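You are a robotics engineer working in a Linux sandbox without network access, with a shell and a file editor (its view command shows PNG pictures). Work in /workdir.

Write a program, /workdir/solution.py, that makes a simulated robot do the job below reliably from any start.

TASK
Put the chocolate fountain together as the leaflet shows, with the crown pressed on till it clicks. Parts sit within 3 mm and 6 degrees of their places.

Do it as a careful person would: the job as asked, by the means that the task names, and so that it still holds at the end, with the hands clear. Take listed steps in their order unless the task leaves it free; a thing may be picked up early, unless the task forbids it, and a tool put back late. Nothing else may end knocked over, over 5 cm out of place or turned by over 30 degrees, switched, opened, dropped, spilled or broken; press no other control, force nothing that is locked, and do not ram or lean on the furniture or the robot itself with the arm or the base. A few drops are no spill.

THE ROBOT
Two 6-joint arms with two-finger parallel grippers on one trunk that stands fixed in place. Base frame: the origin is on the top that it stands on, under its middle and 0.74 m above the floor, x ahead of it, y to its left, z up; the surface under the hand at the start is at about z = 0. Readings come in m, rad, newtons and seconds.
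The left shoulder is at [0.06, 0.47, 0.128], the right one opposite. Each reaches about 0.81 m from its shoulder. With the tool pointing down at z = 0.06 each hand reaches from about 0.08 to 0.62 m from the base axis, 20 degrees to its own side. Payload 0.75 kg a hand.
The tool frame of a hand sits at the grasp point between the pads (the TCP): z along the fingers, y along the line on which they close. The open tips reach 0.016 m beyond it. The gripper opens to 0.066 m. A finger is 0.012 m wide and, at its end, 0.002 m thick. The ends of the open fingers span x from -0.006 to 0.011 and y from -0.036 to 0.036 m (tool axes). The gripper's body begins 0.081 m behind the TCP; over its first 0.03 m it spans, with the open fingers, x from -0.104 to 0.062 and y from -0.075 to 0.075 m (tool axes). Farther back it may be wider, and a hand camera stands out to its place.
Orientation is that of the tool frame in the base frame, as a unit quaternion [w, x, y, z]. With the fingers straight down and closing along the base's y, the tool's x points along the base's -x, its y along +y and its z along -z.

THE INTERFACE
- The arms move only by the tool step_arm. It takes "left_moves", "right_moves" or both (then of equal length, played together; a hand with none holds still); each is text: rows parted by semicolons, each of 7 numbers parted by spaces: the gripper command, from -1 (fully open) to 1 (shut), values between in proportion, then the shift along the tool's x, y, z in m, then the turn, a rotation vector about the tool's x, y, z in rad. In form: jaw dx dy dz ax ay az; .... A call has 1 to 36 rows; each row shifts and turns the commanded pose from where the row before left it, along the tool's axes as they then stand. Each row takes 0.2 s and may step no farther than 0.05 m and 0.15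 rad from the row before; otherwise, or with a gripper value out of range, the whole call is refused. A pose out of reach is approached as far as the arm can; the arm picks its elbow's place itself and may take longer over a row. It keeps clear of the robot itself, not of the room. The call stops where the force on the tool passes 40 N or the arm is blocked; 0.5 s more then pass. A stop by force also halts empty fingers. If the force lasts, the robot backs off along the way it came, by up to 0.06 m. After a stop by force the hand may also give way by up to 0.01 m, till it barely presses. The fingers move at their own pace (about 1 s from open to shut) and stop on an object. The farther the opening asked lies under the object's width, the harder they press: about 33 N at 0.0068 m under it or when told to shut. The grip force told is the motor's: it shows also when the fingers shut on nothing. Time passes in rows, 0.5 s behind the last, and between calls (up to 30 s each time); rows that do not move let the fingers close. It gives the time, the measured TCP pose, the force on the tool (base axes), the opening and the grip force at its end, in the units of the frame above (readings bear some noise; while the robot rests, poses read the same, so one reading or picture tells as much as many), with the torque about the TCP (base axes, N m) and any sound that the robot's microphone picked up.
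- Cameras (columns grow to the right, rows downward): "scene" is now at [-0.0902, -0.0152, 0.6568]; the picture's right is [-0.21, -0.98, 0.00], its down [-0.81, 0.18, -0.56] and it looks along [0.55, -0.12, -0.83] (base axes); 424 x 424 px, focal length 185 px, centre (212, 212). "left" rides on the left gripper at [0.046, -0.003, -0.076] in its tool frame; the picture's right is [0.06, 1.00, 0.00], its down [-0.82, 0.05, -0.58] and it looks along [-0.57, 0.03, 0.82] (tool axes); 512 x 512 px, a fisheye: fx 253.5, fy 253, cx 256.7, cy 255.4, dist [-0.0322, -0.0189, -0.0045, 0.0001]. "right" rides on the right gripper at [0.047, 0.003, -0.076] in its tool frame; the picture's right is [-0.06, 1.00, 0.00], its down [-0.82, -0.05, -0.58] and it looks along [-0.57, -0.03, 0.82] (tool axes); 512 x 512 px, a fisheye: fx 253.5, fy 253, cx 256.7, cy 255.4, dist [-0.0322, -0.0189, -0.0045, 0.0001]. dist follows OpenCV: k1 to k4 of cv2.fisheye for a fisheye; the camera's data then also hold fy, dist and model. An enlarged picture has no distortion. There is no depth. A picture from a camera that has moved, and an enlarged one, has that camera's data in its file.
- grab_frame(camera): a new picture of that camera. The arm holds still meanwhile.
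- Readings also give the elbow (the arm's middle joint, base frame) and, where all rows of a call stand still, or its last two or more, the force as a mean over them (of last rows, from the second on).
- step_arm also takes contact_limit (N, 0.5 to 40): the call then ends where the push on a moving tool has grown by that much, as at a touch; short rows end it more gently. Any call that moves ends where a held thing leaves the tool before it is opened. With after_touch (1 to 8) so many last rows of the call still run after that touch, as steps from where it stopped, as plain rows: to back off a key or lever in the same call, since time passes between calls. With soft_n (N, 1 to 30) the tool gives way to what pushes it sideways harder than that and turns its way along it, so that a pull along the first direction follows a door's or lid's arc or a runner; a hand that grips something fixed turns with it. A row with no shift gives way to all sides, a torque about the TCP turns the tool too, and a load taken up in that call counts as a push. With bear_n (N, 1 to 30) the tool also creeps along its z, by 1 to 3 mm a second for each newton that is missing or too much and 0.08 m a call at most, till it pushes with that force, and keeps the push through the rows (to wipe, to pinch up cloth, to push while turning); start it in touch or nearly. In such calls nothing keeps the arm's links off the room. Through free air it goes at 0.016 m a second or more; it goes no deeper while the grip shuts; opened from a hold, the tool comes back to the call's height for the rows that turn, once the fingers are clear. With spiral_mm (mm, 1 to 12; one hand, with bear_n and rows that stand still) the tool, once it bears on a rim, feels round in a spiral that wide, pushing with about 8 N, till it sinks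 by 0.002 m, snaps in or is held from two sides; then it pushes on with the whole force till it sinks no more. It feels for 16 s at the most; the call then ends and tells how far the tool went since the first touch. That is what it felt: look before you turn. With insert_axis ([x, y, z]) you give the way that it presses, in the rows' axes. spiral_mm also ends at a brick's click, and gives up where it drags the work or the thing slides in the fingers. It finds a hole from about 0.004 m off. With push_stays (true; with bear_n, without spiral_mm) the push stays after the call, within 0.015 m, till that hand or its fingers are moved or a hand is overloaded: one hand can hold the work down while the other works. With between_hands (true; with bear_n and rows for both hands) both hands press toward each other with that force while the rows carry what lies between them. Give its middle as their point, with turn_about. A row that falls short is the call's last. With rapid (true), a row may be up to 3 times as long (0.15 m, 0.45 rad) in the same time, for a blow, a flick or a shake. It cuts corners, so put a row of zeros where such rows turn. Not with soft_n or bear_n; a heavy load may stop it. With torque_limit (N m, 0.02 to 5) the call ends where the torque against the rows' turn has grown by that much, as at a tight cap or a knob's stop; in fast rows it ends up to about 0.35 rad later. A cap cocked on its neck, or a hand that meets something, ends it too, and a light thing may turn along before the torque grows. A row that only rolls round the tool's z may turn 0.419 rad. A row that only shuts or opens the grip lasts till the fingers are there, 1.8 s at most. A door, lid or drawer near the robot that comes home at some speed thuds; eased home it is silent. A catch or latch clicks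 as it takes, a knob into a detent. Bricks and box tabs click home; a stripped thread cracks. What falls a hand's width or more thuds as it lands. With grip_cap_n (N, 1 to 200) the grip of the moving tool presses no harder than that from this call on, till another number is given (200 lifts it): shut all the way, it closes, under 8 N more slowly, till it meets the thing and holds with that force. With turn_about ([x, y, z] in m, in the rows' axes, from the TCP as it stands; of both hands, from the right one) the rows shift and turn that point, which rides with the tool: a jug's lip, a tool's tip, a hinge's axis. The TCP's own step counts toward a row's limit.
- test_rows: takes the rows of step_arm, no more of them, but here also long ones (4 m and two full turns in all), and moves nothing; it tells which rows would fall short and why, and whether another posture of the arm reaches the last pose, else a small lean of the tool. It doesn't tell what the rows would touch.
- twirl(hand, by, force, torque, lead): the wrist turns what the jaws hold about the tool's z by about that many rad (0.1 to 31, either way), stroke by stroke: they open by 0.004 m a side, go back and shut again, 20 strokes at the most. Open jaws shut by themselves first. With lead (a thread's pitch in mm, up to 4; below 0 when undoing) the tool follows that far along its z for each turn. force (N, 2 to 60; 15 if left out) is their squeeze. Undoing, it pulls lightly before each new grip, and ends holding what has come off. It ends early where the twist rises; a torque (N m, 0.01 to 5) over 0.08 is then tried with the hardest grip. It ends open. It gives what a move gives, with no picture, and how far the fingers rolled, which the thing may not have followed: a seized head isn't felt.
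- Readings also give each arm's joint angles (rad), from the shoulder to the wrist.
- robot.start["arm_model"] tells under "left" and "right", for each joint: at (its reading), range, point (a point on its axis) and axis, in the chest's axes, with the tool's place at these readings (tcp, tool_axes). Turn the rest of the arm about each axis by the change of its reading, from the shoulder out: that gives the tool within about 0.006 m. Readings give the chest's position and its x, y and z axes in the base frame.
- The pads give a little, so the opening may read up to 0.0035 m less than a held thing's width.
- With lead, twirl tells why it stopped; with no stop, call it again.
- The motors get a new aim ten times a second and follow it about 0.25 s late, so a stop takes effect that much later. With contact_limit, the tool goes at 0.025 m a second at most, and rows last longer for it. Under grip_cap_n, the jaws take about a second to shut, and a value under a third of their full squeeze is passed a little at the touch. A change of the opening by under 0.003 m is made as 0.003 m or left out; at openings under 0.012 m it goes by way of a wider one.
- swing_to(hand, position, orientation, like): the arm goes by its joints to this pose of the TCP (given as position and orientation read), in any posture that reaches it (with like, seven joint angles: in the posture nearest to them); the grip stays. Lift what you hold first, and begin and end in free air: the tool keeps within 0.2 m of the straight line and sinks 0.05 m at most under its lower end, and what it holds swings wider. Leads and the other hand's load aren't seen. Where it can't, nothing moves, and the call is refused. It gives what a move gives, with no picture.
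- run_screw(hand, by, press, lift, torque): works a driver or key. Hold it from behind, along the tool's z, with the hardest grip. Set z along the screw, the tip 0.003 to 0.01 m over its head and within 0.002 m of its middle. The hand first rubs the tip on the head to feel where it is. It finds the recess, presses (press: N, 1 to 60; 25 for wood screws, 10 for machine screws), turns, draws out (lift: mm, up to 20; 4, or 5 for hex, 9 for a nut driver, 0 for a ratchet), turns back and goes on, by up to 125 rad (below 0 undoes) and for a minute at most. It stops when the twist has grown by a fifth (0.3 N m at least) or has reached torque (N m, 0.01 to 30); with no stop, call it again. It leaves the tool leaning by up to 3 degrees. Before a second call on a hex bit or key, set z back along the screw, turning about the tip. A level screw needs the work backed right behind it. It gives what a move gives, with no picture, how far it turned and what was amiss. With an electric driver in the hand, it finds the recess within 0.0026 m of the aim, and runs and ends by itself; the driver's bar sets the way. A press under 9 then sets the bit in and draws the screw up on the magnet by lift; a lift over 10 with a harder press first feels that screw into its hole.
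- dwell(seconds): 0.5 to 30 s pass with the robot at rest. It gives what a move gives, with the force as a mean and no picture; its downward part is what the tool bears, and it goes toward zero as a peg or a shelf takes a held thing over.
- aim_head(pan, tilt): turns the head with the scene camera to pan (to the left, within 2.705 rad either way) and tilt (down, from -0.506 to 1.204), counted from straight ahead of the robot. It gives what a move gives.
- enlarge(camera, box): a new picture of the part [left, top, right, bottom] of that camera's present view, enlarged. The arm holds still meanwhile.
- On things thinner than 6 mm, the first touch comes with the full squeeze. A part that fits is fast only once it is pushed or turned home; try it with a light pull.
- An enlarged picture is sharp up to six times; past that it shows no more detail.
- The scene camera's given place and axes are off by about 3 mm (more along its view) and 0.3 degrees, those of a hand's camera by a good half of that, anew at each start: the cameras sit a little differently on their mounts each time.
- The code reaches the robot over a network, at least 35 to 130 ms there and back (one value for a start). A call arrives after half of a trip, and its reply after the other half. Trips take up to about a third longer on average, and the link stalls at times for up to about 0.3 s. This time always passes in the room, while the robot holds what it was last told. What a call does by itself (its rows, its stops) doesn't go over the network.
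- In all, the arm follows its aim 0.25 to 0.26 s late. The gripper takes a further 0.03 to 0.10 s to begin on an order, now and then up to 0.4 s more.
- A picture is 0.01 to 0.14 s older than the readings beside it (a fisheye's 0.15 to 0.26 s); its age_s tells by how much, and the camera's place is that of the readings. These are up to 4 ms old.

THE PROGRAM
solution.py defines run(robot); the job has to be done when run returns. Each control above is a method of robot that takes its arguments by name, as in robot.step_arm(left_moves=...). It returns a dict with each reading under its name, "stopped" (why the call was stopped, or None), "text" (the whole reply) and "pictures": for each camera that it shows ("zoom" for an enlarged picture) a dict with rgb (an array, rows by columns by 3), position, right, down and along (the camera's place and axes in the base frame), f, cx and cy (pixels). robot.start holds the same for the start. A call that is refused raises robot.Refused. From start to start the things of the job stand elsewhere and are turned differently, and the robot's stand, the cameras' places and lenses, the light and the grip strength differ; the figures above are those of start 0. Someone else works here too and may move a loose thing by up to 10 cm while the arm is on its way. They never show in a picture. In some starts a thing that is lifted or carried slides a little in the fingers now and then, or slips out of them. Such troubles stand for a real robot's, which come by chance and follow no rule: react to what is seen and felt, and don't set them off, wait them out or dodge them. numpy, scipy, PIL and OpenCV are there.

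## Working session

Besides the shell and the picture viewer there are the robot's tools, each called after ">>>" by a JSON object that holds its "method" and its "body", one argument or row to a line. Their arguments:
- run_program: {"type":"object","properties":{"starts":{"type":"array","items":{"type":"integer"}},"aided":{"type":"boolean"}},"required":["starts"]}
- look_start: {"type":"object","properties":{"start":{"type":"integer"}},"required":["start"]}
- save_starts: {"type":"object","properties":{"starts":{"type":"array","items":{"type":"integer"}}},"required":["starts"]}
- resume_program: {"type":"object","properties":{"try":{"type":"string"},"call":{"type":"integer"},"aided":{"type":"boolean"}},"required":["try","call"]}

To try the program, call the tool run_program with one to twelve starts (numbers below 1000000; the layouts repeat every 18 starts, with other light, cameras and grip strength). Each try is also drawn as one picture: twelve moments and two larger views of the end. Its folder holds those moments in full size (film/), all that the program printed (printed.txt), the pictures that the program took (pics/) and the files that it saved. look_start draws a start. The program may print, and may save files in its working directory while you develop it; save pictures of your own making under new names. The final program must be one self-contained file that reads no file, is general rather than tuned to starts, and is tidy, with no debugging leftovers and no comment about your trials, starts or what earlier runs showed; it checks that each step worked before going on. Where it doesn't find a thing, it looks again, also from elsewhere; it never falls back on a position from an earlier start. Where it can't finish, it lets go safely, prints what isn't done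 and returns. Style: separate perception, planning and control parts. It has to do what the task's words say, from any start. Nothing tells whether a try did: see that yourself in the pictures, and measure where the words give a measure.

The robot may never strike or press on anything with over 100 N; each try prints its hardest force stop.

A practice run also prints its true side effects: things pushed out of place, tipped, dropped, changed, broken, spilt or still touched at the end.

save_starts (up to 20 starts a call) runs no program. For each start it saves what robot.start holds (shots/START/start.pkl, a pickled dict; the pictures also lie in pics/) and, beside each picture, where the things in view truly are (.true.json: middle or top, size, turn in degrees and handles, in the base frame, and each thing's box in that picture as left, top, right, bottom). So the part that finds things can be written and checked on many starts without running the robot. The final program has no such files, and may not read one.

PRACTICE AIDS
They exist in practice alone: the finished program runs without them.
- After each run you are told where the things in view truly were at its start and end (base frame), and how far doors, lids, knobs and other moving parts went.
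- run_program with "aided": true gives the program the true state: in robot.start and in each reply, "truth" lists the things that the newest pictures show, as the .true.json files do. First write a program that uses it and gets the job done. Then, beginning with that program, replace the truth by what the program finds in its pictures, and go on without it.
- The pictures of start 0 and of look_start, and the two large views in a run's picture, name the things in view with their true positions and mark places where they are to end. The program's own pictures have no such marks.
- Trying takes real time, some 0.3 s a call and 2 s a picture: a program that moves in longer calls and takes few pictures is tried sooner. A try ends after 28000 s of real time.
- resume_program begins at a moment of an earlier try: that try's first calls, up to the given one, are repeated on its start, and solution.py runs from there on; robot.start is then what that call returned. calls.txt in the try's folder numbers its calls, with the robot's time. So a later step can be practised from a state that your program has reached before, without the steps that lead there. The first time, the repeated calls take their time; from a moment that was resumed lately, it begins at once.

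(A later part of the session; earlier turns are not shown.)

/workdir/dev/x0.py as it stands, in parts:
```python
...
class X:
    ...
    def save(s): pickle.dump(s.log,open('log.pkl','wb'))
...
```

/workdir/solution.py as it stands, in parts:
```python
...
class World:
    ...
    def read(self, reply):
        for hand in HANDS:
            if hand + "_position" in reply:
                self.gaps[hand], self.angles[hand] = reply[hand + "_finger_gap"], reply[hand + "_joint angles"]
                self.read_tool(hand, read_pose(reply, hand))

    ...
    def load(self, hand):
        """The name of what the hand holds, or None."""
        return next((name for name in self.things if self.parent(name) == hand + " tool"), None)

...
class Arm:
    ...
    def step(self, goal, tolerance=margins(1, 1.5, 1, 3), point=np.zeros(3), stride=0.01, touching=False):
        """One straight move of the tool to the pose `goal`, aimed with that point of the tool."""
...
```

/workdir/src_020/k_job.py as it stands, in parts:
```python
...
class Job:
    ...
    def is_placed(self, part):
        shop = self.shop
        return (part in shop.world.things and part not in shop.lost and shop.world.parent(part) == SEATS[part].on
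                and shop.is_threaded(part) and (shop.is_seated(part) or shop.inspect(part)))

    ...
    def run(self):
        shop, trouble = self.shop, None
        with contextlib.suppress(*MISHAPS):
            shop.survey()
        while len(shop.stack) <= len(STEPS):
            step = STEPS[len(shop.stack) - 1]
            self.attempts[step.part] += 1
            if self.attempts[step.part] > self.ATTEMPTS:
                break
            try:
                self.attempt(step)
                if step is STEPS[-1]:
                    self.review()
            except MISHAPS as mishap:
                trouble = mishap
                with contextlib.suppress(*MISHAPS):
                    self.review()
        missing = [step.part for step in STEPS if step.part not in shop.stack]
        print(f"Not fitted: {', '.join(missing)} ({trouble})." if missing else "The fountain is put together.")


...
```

View /workdir/pics/m.png

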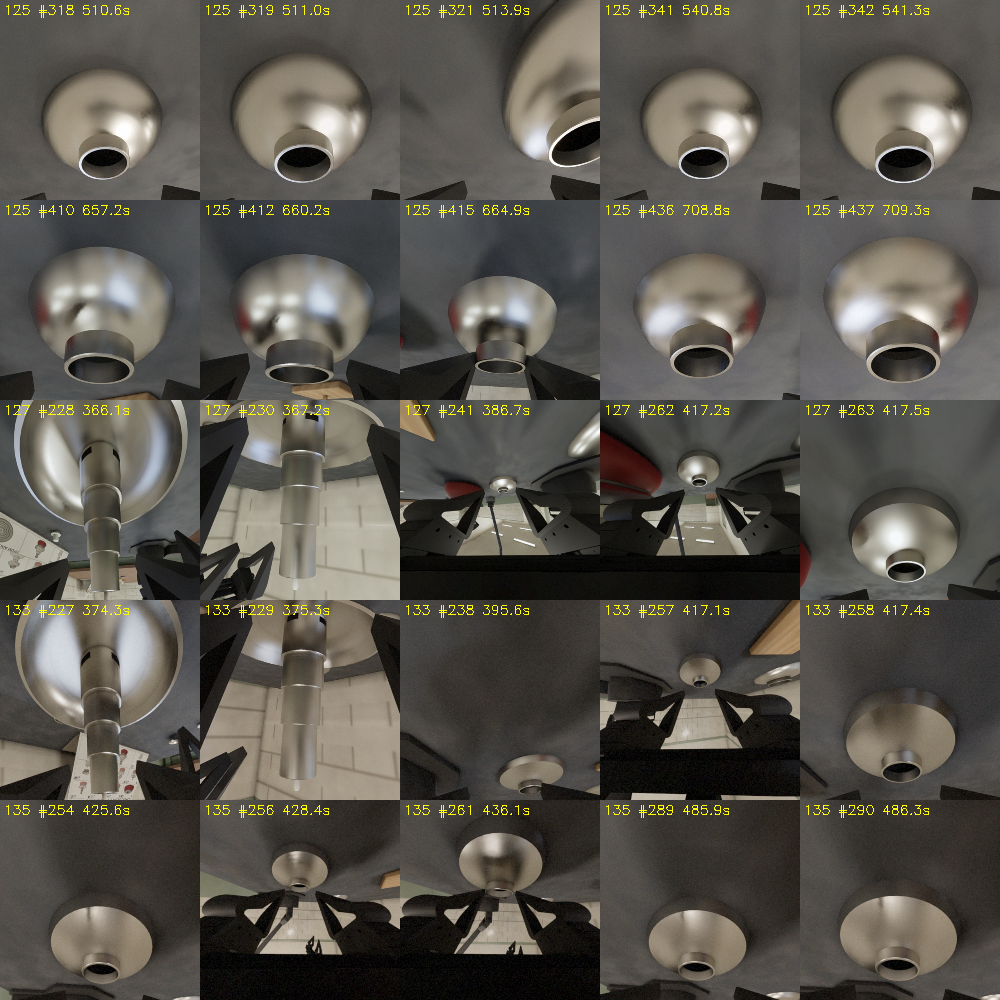

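```bash
cd /workdir; python - <<'E'
p='src/k_job.py';s=open(p).read()
for old,new in (("        shop, trouble = self.shop, None\n","        shop = self.shop\n"),
 ("                trouble = mishap\n",'                print(f"Setback with the {step.part}: {mishap}")\n'),
 ("""{', '.join(missing)} ({trouble})." if""","""{', '.join(missing)}." if""")):
    assert s.count(old)==1,old;s=s.replace(old,new)
open(p,'w').write(s)
E
./build.sh; diff solution.py src_020/solution_final.txt; tail -26 solution.py; cp -r src src_021; cp solution.py src_021/solution_final.txt
```

```text
2373 solution.py
2352c2352
<         shop = self.shop
---
>         shop, trouble = self.shop, None
2365c2365
<                 print(f"Setback with the {step.part}: {mishap}")
---
>                 trouble = mishap
2369c2369
<         print(f"Not fitted: {', '.join(missing)}." if missing else "The fountain is put together.")
---
>         print(f"Not fitted: {', '.join(missing)} ({trouble})." if missing else "The fountain is put together.")
            shop.lost.add(shop.stack.pop())
        shop.park(*HANDS)

    def run(self):
        shop = self.shop
        with contextlib.suppress(*MISHAPS):
            shop.survey()
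        while len(shop.stack) <= len(STEPS):
            step = STEPS[len(shop.stack) - 1]
            self.attempts[step.part] += 1
            if self.attempts[step.part] > self.ATTEMPTS:
                break
            try:
                self.attempt(step)
                if step is STEPS[-1]:
                    self.review()
            except MISHAPS as mishap:
                print(f"Setback with the {step.part}: {mishap}")
                with contextlib.suppress(*MISHAPS):
                    self.review()
        missing = [step.part for step in STEPS if step.part not in shop.stack]
        print(f"Not fitted: {', '.join(missing)}." if missing else "The fountain is put together.")


def run(robot):
    Job(robot).run()
```

>>> {"method": "run_program", "body": {
  "starts": [1001,1002,1003,1004,1005,1006,20009,20010,20011,20012,20013,20014],
  "aided": false
}}

```text
start 1001: the program ran to its end; ended at 973 s after 568 calls; force stops 0; side effects: none; picture: runs/021_start1001/film.png
truly, at the start (base frame, m): fountain base middle [0.299, -0.087, 0.052], turned 119.0 degrees; basin middle [0.291, 0.149, 0.018], turned -97.0 degrees; auger middle [0.484, -0.209, 0.098], turned -75.0 degrees; tower middle [0.509, -0.034, 0.083], turned -17.0 degrees; large tier middle [0.273, -0.307, 0.018], turned -78.0 degrees; middle tier middle [0.477, -0.489, 0.018], turned -123.0 degrees; small tier middle [0.491, 0.131, 0.018], turned 88.0 degrees; auger guide middle [0.288, 0.321, 0.017], turned -8.0 degrees; crown middle [0.366, 0.322, 0.011], turned 142.0 degrees; drying peg middle [0.484, -0.209, 0.015], turned -75.0 degrees; leaflet middle [0.663, 0.204, 0.133], turned -88.0 degrees
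truly, at the end (base frame, m): fountain base middle [0.299, -0.087, 0.052], turned 119.0 degrees; basin middle [0.299, -0.087, 0.092], turned -83.0 degrees; tower middle [0.3, -0.086, 0.16], turned -57.0 degrees; large tier middle [0.299, -0.086, 0.125], turned 14.0 degrees; middle tier middle [0.3, -0.086, 0.161], turned 35.0 degrees; small tier middle [0.3, -0.086, 0.197], turned 109.0 degrees; auger guide middle [0.3, -0.087, 0.255], turned 40.0 degrees; crown middle [0.3, -0.086, 0.246], turned -177.0 degrees
The fountain is put together.

start 1002: the program ran to its end; ended at 984 s after 557 calls; force stops 0; side effects: none; picture: runs/021_start1002/film.png
truly, at the start (base frame, m): fountain base middle [0.166, -0.011, 0.052], turned 94.0 degrees; basin middle [0.12, 0.205, 0.018], turned -93.0 degrees; auger middle [0.393, -0.133, 0.098], turned -113.0 degrees; tower middle [0.31, -0.252, 0.083], turned -157.0 degrees; large tier middle [0.076, -0.21, 0.018], turned -100.0 degrees; middle tier middle [0.493, -0.362, 0.018], turned 72.0 degrees; small tier middle [0.342, 0.128, 0.018], turned 19.0 degrees; auger guide middle [0.283, 0.314, 0.017], turned 84.0 degrees; crown middle [0.264, 0.444, 0.011], turned -101.0 degrees; drying peg middle [0.393, -0.133, 0.015], turned -113.0 degrees; leaflet middle [0.535, 0.293, 0.133], turned -91.0 degrees
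truly, at the end (base frame, m): fountain base middle [0.166, -0.011, 0.052], turned 94.0 degrees; basin middle [0.166, -0.011, 0.092], turned -161.0 degrees; auger middle [0.166, -0.011, 0.171], turned -90.0 degrees; tower middle [0.166, -0.01, 0.16], turned 163.0 degrees; large tier middle [0.166, -0.01, 0.125], turned 140.0 degrees; middle tier middle [0.166, -0.01, 0.161], turned 55.0 degrees; small tier middle [0.166, -0.01, 0.197], turned 1.0 degrees; auger guide middle [0.166, -0.011, 0.255], turned -15.0 degrees; crown middle [0.166, -0.01, 0.246], turned 90.0 degrees; leaflet middle [0.535, 0.293, 0.133], turned -91.0 degrees
The fountain is put together.

start 1003: the program ran to its end; ended at 946 s after 540 calls; force stops 0; side effects: none; picture: runs/021_start1003/film.png
truly, at the start (base frame, m): fountain base middle [0.314, -0.126, 0.052], turned -95.0 degrees; basin middle [0.256, 0.094, 0.018], turned -83.0 degrees; auger middle [0.523, -0.243, 0.098], turned -106.0 degrees; tower middle [0.503, -0.404, 0.083], turned 80.0 degrees; large tier middle [0.359, -0.34, 0.018], turned 77.0 degrees; middle tier middle [0.338, -0.548, 0.018], turned -66.0 degrees; small tier middle [0.442, 0.069, 0.018], turned 2.0 degrees; auger guide middle [0.446, 0.182, 0.017], turned -111.0 degrees; crown middle [0.221, 0.334, 0.011], turned -151.0 degrees; drying peg middle [0.523, -0.243, 0.015], turned -106.0 degrees; leaflet middle [0.67, 0.12, 0.133], turned -90.0 degrees
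truly, at the end (base frame, m): fountain base middle [0.314, -0.126, 0.052], turned -95.0 degrees; basin middle [0.314, -0.125, 0.092], turned -79.0 degrees; auger middle [0.314, -0.126, 0.171], turned -91.0 degrees; tower middle [0.315, -0.125, 0.16], turned 54.0 degrees; large tier middle [0.315, -0.125, 0.125], turned 34.0 degrees; middle tier middle [0.315, -0.125, 0.161], turned -79.0 degrees; small tier middle [0.315, -0.125, 0.197], turned 56.0 degrees; auger guide middle [0.315, -0.125, 0.255], turned -78.0 degrees; crown middle [0.315, -0.125, 0.246], turned 54.0 degrees
The fountain is put together.

start 1004: the program ran to its end; ended at 957 s after 550 calls; force stops 0; side effects: none; picture: runs/021_start1004/film.png
truly, at the start (base frame, m): fountain base middle [0.298, -0.095, 0.052], turned -83.0 degrees; basin middle [0.205, 0.141, 0.018], turned 83.0 degrees; auger middle [0.492, -0.221, 0.098], turned -99.0 degrees; tower middle [0.603, -0.256, 0.083], turned -160.0 degrees; large tier middle [0.237, -0.302, 0.018], turned -63.0 degrees; middle tier middle [0.402, -0.506, 0.018], turned -112.0 degrees; small tier middle [0.435, 0.185, 0.018], turned -114.0 degrees; auger guide middle [0.38, 0.362, 0.017], turned -85.0 degrees; crown middle [0.25, 0.395, 0.011], turned -105.0 degrees; drying peg middle [0.492, -0.221, 0.015], turned -99.0 degrees; leaflet middle [0.664, 0.117, 0.133], turned -90.0 degrees
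truly, at the end (base frame, m): fountain base middle [0.298, -0.095, 0.052], turned -83.0 degrees; basin middle [0.299, -0.094, 0.092], turned 89.0 degrees; tower middle [0.3, -0.095, 0.16], turned -122.0 degrees; large tier middle [0.3, -0.095, 0.125], turned 57.0 degrees; middle tier middle [0.3, -0.095, 0.161], turned 70.0 degrees; small tier middle [0.3, -0.095, 0.197], turned 116.0 degrees; auger guide middle [0.299, -0.095, 0.255], turned 105.0 degrees; crown middle [0.3, -0.095, 0.246], turned 83.0 degrees
The fountain is put together.

start 1005: the program ran to its end; ended at 1019 s after 583 calls; force stops 0; side effects: none; picture: runs/021_start1005/film.png
truly, at the start (base frame, m): fountain base middle [0.246, 0.109, 0.052], turned 7.0 degrees; basin middle [0.304, 0.342, 0.018], turned 16.0 degrees; auger middle [0.498, -0.079, 0.098], turned -111.0 degrees; tower middle [0.46, -0.262, 0.083], turned 176.0 degrees; large tier middle [0.195, -0.157, 0.018], turned -89.0 degrees; middle tier middle [0.209, -0.362, 0.018], turned 125.0 degrees; small tier middle [0.414, 0.074, 0.018], turned -167.0 degrees; auger guide middle [0.478, 0.315, 0.017], turned -145.0 degrees; crown middle [0.415, 0.173, 0.011], turned 97.0 degrees; drying peg middle [0.498, -0.079, 0.015], turned -111.0 degrees; leaflet middle [0.62, 0.32, 0.133], turned -90.0 degrees
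truly, at the end (base frame, m): fountain base middle [0.222, 0.051, 0.052], turned 8.0 degrees; basin middle [0.222, 0.051, 0.092], turned -61.0 degrees; auger middle [0.221, 0.051, 0.171], turned -82.0 degrees; tower middle [0.221, 0.051, 0.16], turned -28.0 degrees; large tier middle [0.221, 0.051, 0.125], turned 7.0 degrees; middle tier middle [0.221, 0.051, 0.161], turned -26.0 degrees; small tier middle [0.221, 0.051, 0.197], turned -163.0 degrees; auger guide middle [0.221, 0.051, 0.255], turned 159.0 degrees; crown middle [0.221, 0.051, 0.246], turned 93.0 degrees
The fountain is put together.

start 1006: the program ran to its end; ended at 966 s after 570 calls; force stops 0; side effects: none; picture: runs/021_start1006/film.png
truly, at the start (base frame, m): fountain base middle [0.288, -0.041, 0.052], turned -108.0 degrees; basin middle [0.27, 0.183, 0.018], turned 87.0 degrees; auger middle [0.524, -0.207, 0.098], turned -88.0 degrees; tower middle [0.544, -0.102, 0.083], turned 107.0 degrees; large tier middle [0.369, -0.283, 0.018], turned -86.0 degrees; middle tier middle [0.379, -0.459, 0.018], turned 59.0 degrees; small tier middle [0.475, 0.078, 0.018], turned -156.0 degrees; auger guide middle [0.465, 0.322, 0.017], turned 149.0 degrees; crown middle [0.196, 0.338, 0.011], turned 70.0 degrees; drying peg middle [0.524, -0.207, 0.015], turned -88.0 degrees; leaflet middle [0.661, 0.226, 0.133], turned -89.0 degrees
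truly, at the end (base frame, m): fountain base middle [0.288, -0.041, 0.052], turned -108.0 degrees; basin middle [0.289, -0.041, 0.092], turned -8.0 degrees; auger middle [0.289, -0.041, 0.171], turned -20.0 degrees; tower middle [0.289, -0.04, 0.16], turned 135.0 degrees; large tier middle [0.289, -0.04, 0.125], turned -137.0 degrees; middle tier middle [0.289, -0.04, 0.161], turned 12.0 degrees; small tier middle [0.289, -0.04, 0.197], turned -174.0 degrees; auger guide middle [0.289, -0.04, 0.255], turned 42.0 degrees; crown middle [0.289, -0.04, 0.246], turned 132.0 degrees
The fountain is put together.

start 20009: the program ran to its end; ended at 981 s after 562 calls; force stops 0; side effects: none; picture: runs/021_start20009/film.png
truly, at the start (base frame, m): fountain base middle [0.299, -0.087, 0.052], turned 119.0 degrees; basin middle [0.29, 0.149, 0.018], turned -97.0 degrees; auger middle [0.485, -0.209, 0.098], turned -75.0 degrees; tower middle [0.509, -0.034, 0.083], turned -17.0 degrees; large tier middle [0.274, -0.307, 0.018], turned -78.0 degrees; middle tier middle [0.477, -0.489, 0.018], turned -123.0 degrees; small tier middle [0.491, 0.131, 0.018], turned 88.0 degrees; auger guide middle [0.288, 0.321, 0.017], turned -8.0 degrees; crown middle [0.366, 0.322, 0.011], turned 142.0 degrees; drying peg middle [0.485, -0.209, 0.015], turned -75.0 degrees; leaflet middle [0.663, 0.205, 0.133], turned -88.0 degrees
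truly, at the end (base frame, m): fountain base middle [0.299, -0.087, 0.052], turned 119.0 degrees; basin middle [0.299, -0.087, 0.092], turned -74.0 degrees; tower middle [0.3, -0.087, 0.16], turned -18.0 degrees; large tier middle [0.3, -0.086, 0.125], turned -131.0 degrees; middle tier middle [0.3, -0.087, 0.161], turned 8.0 degrees; small tier middle [0.3, -0.087, 0.197], turned 107.0 degrees; auger guide middle [0.3, -0.087, 0.255], turned 45.0 degrees; crown middle [0.3, -0.087, 0.246], turned -171.0 degrees
The fountain is put together.

start 20010: the program ran to its end; ended at 1003 s after 562 calls; force stops 0; side effects: none; picture: runs/021_start20010/film.png
truly, at the start (base frame, m): fountain base middle [0.166, -0.011, 0.052], turned 94.0 degrees; basin middle [0.12, 0.205, 0.018], turned -93.0 degrees; auger middle [0.393, -0.132, 0.098], turned -113.0 degrees; tower middle [0.31, -0.252, 0.083], turned -157.0 degrees; large tier middle [0.076, -0.21, 0.018], turned -100.0 degrees; middle tier middle [0.494, -0.362, 0.018], turned 72.0 degrees; small tier middle [0.342, 0.128, 0.018], turned 19.0 degrees; auger guide middle [0.282, 0.314, 0.017], turned 84.0 degrees; crown middle [0.264, 0.444, 0.011], turned -101.0 degrees; drying peg middle [0.393, -0.132, 0.015], turned -113.0 degrees; leaflet middle [0.535, 0.293, 0.133], turned -91.0 degrees
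truly, at the end (base frame, m): fountain base middle [0.166, -0.011, 0.052], turned 94.0 degrees; basin middle [0.166, -0.011, 0.092], turned -158.0 degrees; auger middle [0.166, -0.011, 0.171], turned -86.0 degrees; tower middle [0.166, -0.011, 0.16], turned 169.0 degrees; large tier middle [0.166, -0.011, 0.125], turned -173.0 degrees; middle tier middle [0.166, -0.011, 0.161], turned 59.0 degrees; small tier middle [0.166, -0.011, 0.197], turned 3.0 degrees; auger guide middle [0.166, -0.012, 0.255], turned -17.0 degrees; crown middle [0.166, -0.011, 0.246], turned 93.0 degrees; leaflet middle [0.535, 0.293, 0.133], turned -91.0 degrees
The fountain is put together.

start 20011: the program ran to its end; ended at 972 s after 570 calls; force stops 0; side effects: none; picture: runs/021_start20011/film.png
truly, at the start (base frame, m): fountain base middle [0.314, -0.126, 0.052], turned -95.0 degrees; basin middle [0.256, 0.094, 0.018], turned -83.0 degrees; auger middle [0.523, -0.242, 0.098], turned -106.0 degrees; tower middle [0.503, -0.404, 0.083], turned 80.0 degrees; large tier middle [0.359, -0.339, 0.018], turned 77.0 degrees; middle tier middle [0.338, -0.548, 0.018], turned -66.0 degrees; small tier middle [0.442, 0.07, 0.018], turned 2.0 degrees; auger guide middle [0.446, 0.182, 0.017], turned -111.0 degrees; crown middle [0.221, 0.334, 0.011], turned -151.0 degrees; leaflet middle [0.67, 0.12, 0.133], turned -90.0 degrees; drying peg middle [0.523, -0.242, 0.015], turned -106.0 degrees
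truly, at the end (base frame, m): fountain base middle [0.314, -0.126, 0.052], turned -95.0 degrees; basin middle [0.314, -0.125, 0.092], turned -78.0 degrees; auger middle [0.314, -0.125, 0.171], turned -95.0 degrees; tower middle [0.314, -0.125, 0.16], turned 65.0 degrees; large tier middle [0.314, -0.124, 0.125], turned 37.0 degrees; middle tier middle [0.314, -0.124, 0.161], turned -78.0 degrees; small tier middle [0.314, -0.125, 0.197], turned 44.0 degrees; auger guide middle [0.314, -0.124, 0.255], turned -76.0 degrees; crown middle [0.314, -0.125, 0.246], turned 44.0 degrees
Setback with the crown: the crown is not where it was
The fountain is put together.

start 20012: the program ran to its end; ended at 970 s after 557 calls; force stops 0; side effects: none; picture: runs/021_start20012/film.png
truly, at the start (base frame, m): fountain base middle [0.298, -0.095, 0.052], turned -83.0 degrees; basin middle [0.205, 0.141, 0.018], turned 83.0 degrees; auger middle [0.492, -0.221, 0.098], turned -99.0 degrees; tower middle [0.603, -0.256, 0.083], turned -160.0 degrees; large tier middle [0.237, -0.302, 0.018], turned -63.0 degrees; middle tier middle [0.402, -0.506, 0.018], turned -112.0 degrees; small tier middle [0.435, 0.185, 0.018], turned -114.0 degrees; auger guide middle [0.38, 0.362, 0.017], turned -85.0 degrees; crown middle [0.25, 0.395, 0.011], turned -105.0 degrees; drying peg middle [0.492, -0.221, 0.015], turned -99.0 degrees; leaflet middle [0.664, 0.117, 0.133], turned -90.0 degrees
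truly, at the end (base frame, m): fountain base middle [0.298, -0.095, 0.052], turned -83.0 degrees; basin middle [0.298, -0.094, 0.092], turned 85.0 degrees; tower middle [0.298, -0.094, 0.16], turned -104.0 degrees; large tier middle [0.298, -0.094, 0.125], turned 33.0 degrees; middle tier middle [0.298, -0.094, 0.161], turned 50.0 degrees; small tier middle [0.298, -0.094, 0.197], turned 103.0 degrees; auger guide middle [0.298, -0.094, 0.255], turned 105.0 degrees; crown middle [0.298, -0.094, 0.246], turned 78.0 degrees
The fountain is put together.

start 20013: the program ran to its end; ended at 946 s after 559 calls; force stops 0; side effects: none; picture: runs/021_start20013/film.png
truly, at the start (base frame, m): fountain base middle [0.246, 0.109, 0.052], turned 7.0 degrees; basin middle [0.304, 0.342, 0.018], turned 16.0 degrees; auger middle [0.498, -0.079, 0.098], turned -111.0 degrees; tower middle [0.46, -0.262, 0.083], turned 176.0 degrees; large tier middle [0.195, -0.157, 0.018], turned -89.0 degrees; middle tier middle [0.209, -0.362, 0.018], turned 125.0 degrees; small tier middle [0.414, 0.074, 0.018], turned -167.0 degrees; auger guide middle [0.478, 0.315, 0.017], turned -145.0 degrees; crown middle [0.415, 0.173, 0.011], turned 97.0 degrees; drying peg middle [0.498, -0.079, 0.015], turned -111.0 degrees; leaflet middle [0.62, 0.32, 0.133], turned -90.0 degrees
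truly, at the end (base frame, m): fountain base middle [0.246, 0.109, 0.052], turned 7.0 degrees; basin middle [0.247, 0.11, 0.092], turned -73.0 degrees; auger middle [0.247, 0.109, 0.171], turned -83.0 degrees; tower middle [0.247, 0.109, 0.16], turned -36.0 degrees; large tier middle [0.247, 0.109, 0.125], turned -75.0 degrees; middle tier middle [0.247, 0.109, 0.161], turned -29.0 degrees; small tier middle [0.247, 0.109, 0.197], turned -109.0 degrees; auger guide middle [0.247, 0.109, 0.255], turned -159.0 degrees; crown middle [0.247, 0.109, 0.246], turned 105.0 degrees
The fountain is put together.

start 20014: the program ran to its end; ended at 964 s after 541 calls; force stops 0; side effects: none; picture: runs/021_start20014/film.png
truly, at the start (base frame, m): fountain base middle [0.288, -0.041, 0.052], turned -108.0 degrees; basin middle [0.27, 0.183, 0.018], turned 87.0 degrees; auger middle [0.524, -0.207, 0.098], turned -88.0 degrees; tower middle [0.544, -0.102, 0.083], turned 107.0 degrees; large tier middle [0.369, -0.283, 0.018], turned -86.0 degrees; middle tier middle [0.379, -0.459, 0.018], turned 59.0 degrees; small tier middle [0.475, 0.078, 0.018], turned -156.0 degrees; auger guide middle [0.465, 0.322, 0.017], turned 149.0 degrees; crown middle [0.196, 0.338, 0.011], turned 70.0 degrees; drying peg middle [0.524, -0.207, 0.015], turned -88.0 degrees; leaflet middle [0.661, 0.226, 0.133], turned -89.0 degrees
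truly, at the end (base frame, m): fountain base middle [0.288, -0.041, 0.052], turned -108.0 degrees; basin middle [0.288, -0.042, 0.092], turned -21.0 degrees; auger middle [0.288, -0.042, 0.171], turned -108.0 degrees; tower middle [0.289, -0.043, 0.16], turned 129.0 degrees; large tier middle [0.288, -0.043, 0.125], turned -140.0 degrees; middle tier middle [0.289, -0.043, 0.161], turned 20.0 degrees; small tier middle [0.289, -0.043, 0.197], turned 174.0 degrees; auger guide middle [0.289, -0.043, 0.255], turned 131.0 degrees; crown middle [0.289, -0.043, 0.246], turned -77.0 degrees
The fountain is put together.
```

```bash
cd /workdir; cmp solution.py src_021/solution_final.txt && echo same
cat > /tmp/v.py <<'E'
import glob,json,numpy as np,cv2
from PIL import Image
S=[1001,1002,1003,1004,1005,1006,20009,20010,20011,20012,20013,20014];ims=[]
for s in S:
    F=sorted(glob.glob(f'/workdir/runs/021_start{s}/pics/*_zoom.png'))[-6:];C=[(json.load(open(f[:-4]+'.json')),f) for f in F];C=[c for c in C if c[0]['position'][2]>.6]
    f=min(C,key=lambda c:c[0]['f'])[1];im=cv2.resize((255*(np.array(Image.open(f).convert('RGB'))/255.)**.75).astype(np.uint8),(220,220),interpolation=cv2.INTER_AREA);cv2.putText(im,str(s),(3,14),0,.5,(255,255,0),1);ims.append(im)
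Image.fromarray(np.vstack([np.hstack(ims[:6]),np.hstack(ims[6:])])).save('/workdir/pics/m.png')
E
python /tmp/v.py; for s in 1001 1002 1003 1004 1005 1006 20009 20010 20011 20012 20013 20014; do printf "$s:%s " $(grep -c swing_to runs/021_start$s/calls.txt); done; echo; sed -n '36,75p' runs/021_start1005/calls.txt | awk '{printf "%s %s %s;", $1,$2,substr($4,1,4)}'
```

```text
same
1001:2 1002:2 1003:2 1004:2 1005:2 1006:2 20009:2 20010:2 20011:2 20012:2 20013:2 20014:2 
36 73.2 enla;37 73.5 enla;38 77.0 step;39 81.8 step;40 81.8 enla;41 82.5 enla;42 82.8 enla;43 83.2 enla;44 85.5 step;45 85.6 enla;46 88.5 step;47 90.2 step;48 90.2 enla;49 93.2 step;50 94.8 step;51 96.4 step;52 96.5 enla;53 98.4 step;54 99.6 step;55 102.2 step;56 102.3 enla;57 110.9 step;58 111.0 enla;59 111.5 enla;60 112.4 enla;61 122.5 step;62 123.9 step;63 124.0 enla;64 124.9 enla;65 126.4 enla;66 131.8 step;67 133.3 step;68 134.9 step;69 135.0 enla;70 135.8 enla;71 136.5 enla;72 139.1 step;73 140.9 step;74 142.9 step;75 144.8 step;
```

View /workdir/pics/m.png

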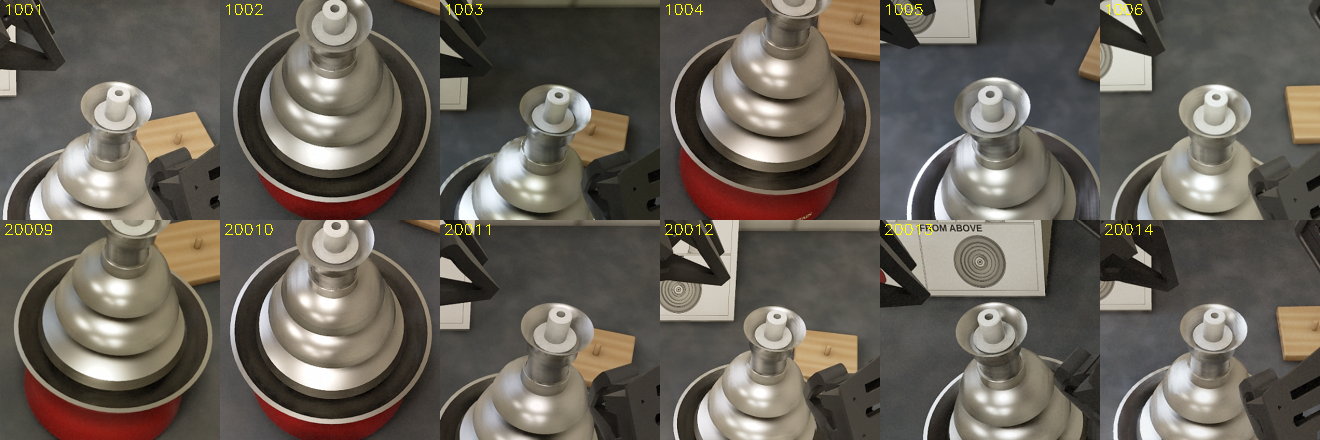

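View /workdir/runs/021_start1005/film.png

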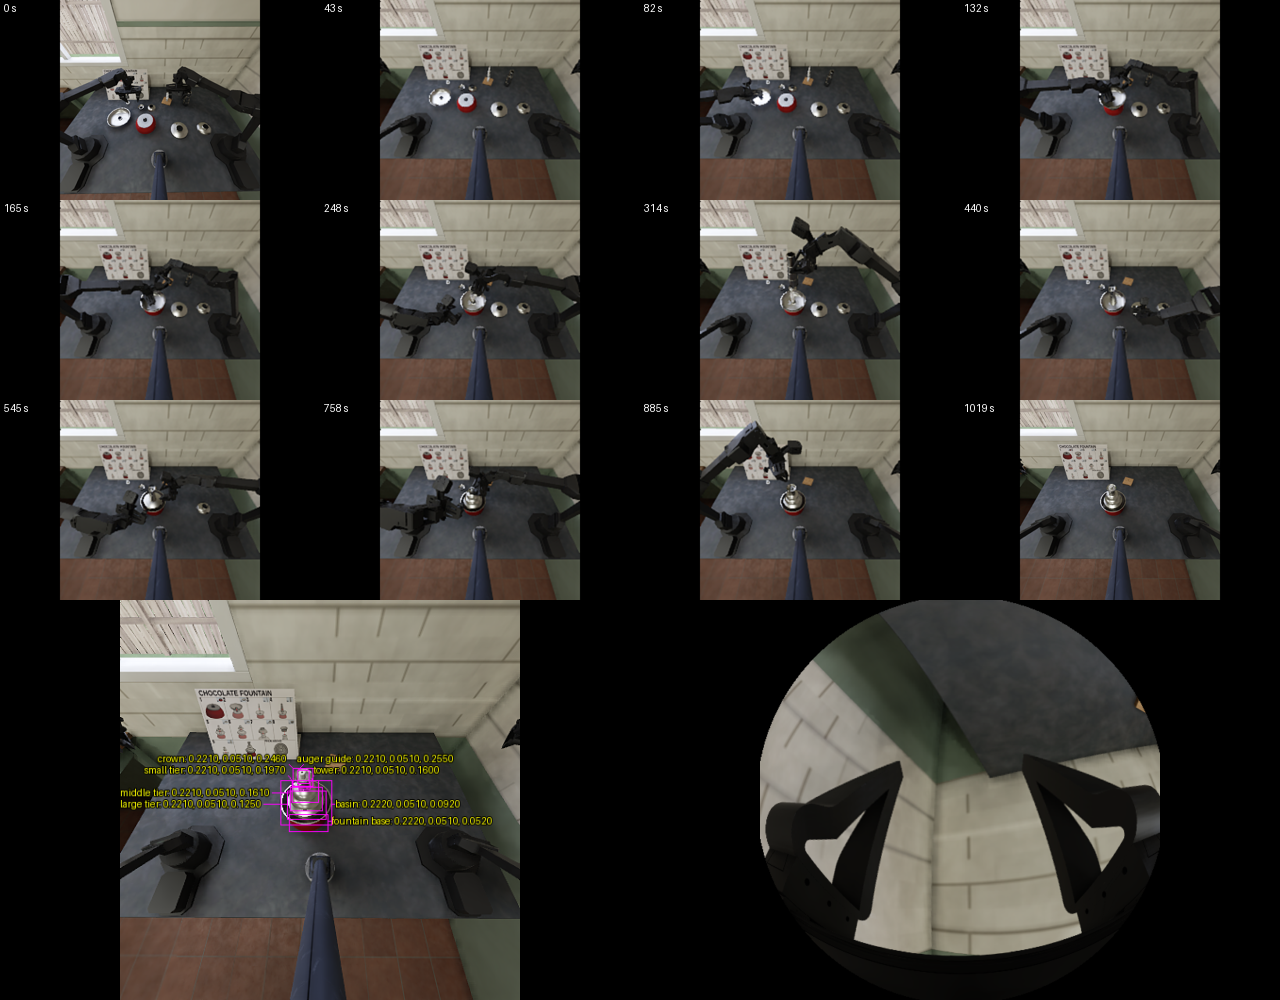

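```bash
cd /workdir; cat > /tmp/v.py <<'E'
import glob,json,numpy as np,cv2
from PIL import Image
s=1005
L=[l.split() for l in open(f'/workdir/runs/021_start{s}/calls.txt')];E=[(int(l[0]),l[1]) for l in L if l and l[0].isdigit() and l[3]=='enlarge']
F=sorted(glob.glob(f'/workdir/runs/021_start{s}/pics/*_zoom.png'));ims=[]
for (n,t),f in zip(E,F):
    if 40<=n<=95 and len(ims)<24:
        d=json.load(open(f[:-4]+'.json'));im=cv2.resize((255*(np.array(Image.open(f).convert('RGB'))/255.)**.7).astype(np.uint8),(200,200),interpolation=cv2.INTER_AREA)
        cv2.putText(im,f'#{n} {t}s '+('head' if d['position'][2]>.6 else 'hand'),(3,14),0,.45,(255,255,0),1);ims.append(im)
while len(ims)%6: ims.append(ims[0]*0)
Image.fromarray(np.vstack([np.hstack(ims[i:i+6]) for i in range(0,len(ims),6)])).save('/workdir/pics/m.png')
E
python /tmp/v.py
```

```text
(no output)
```

View /workdir/pics/m.png

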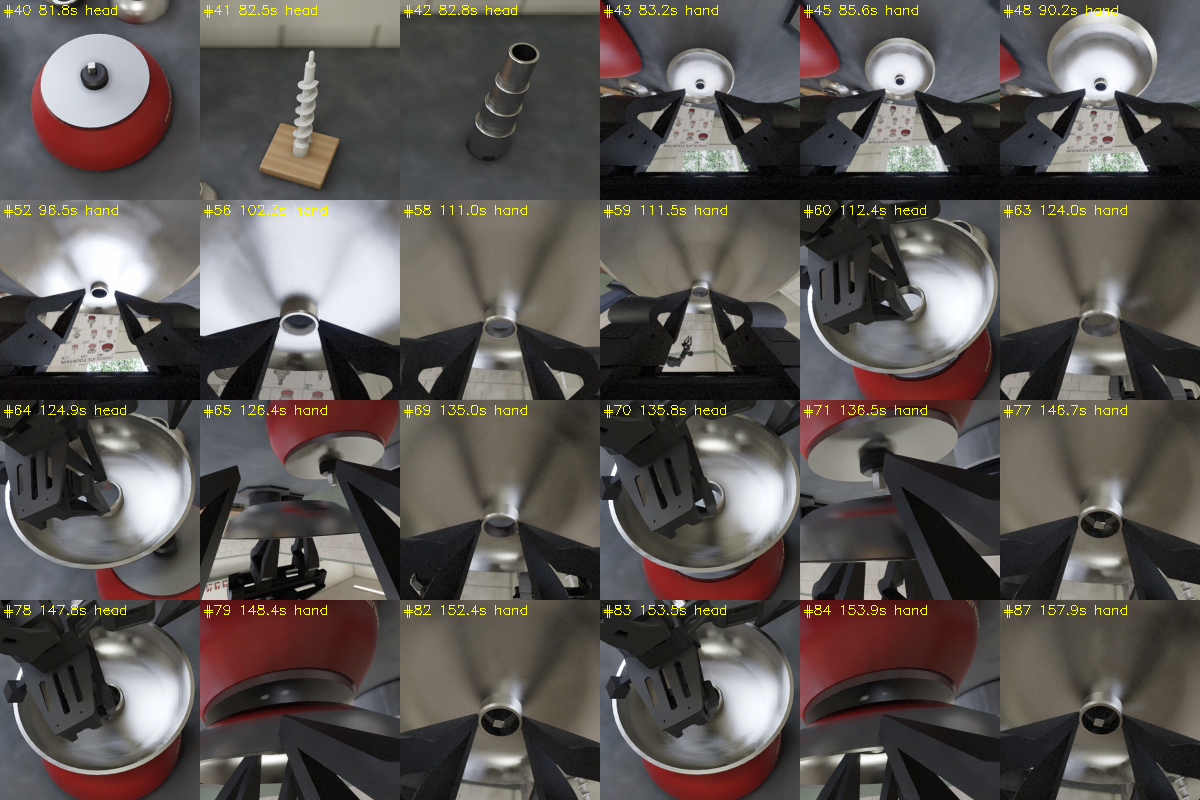

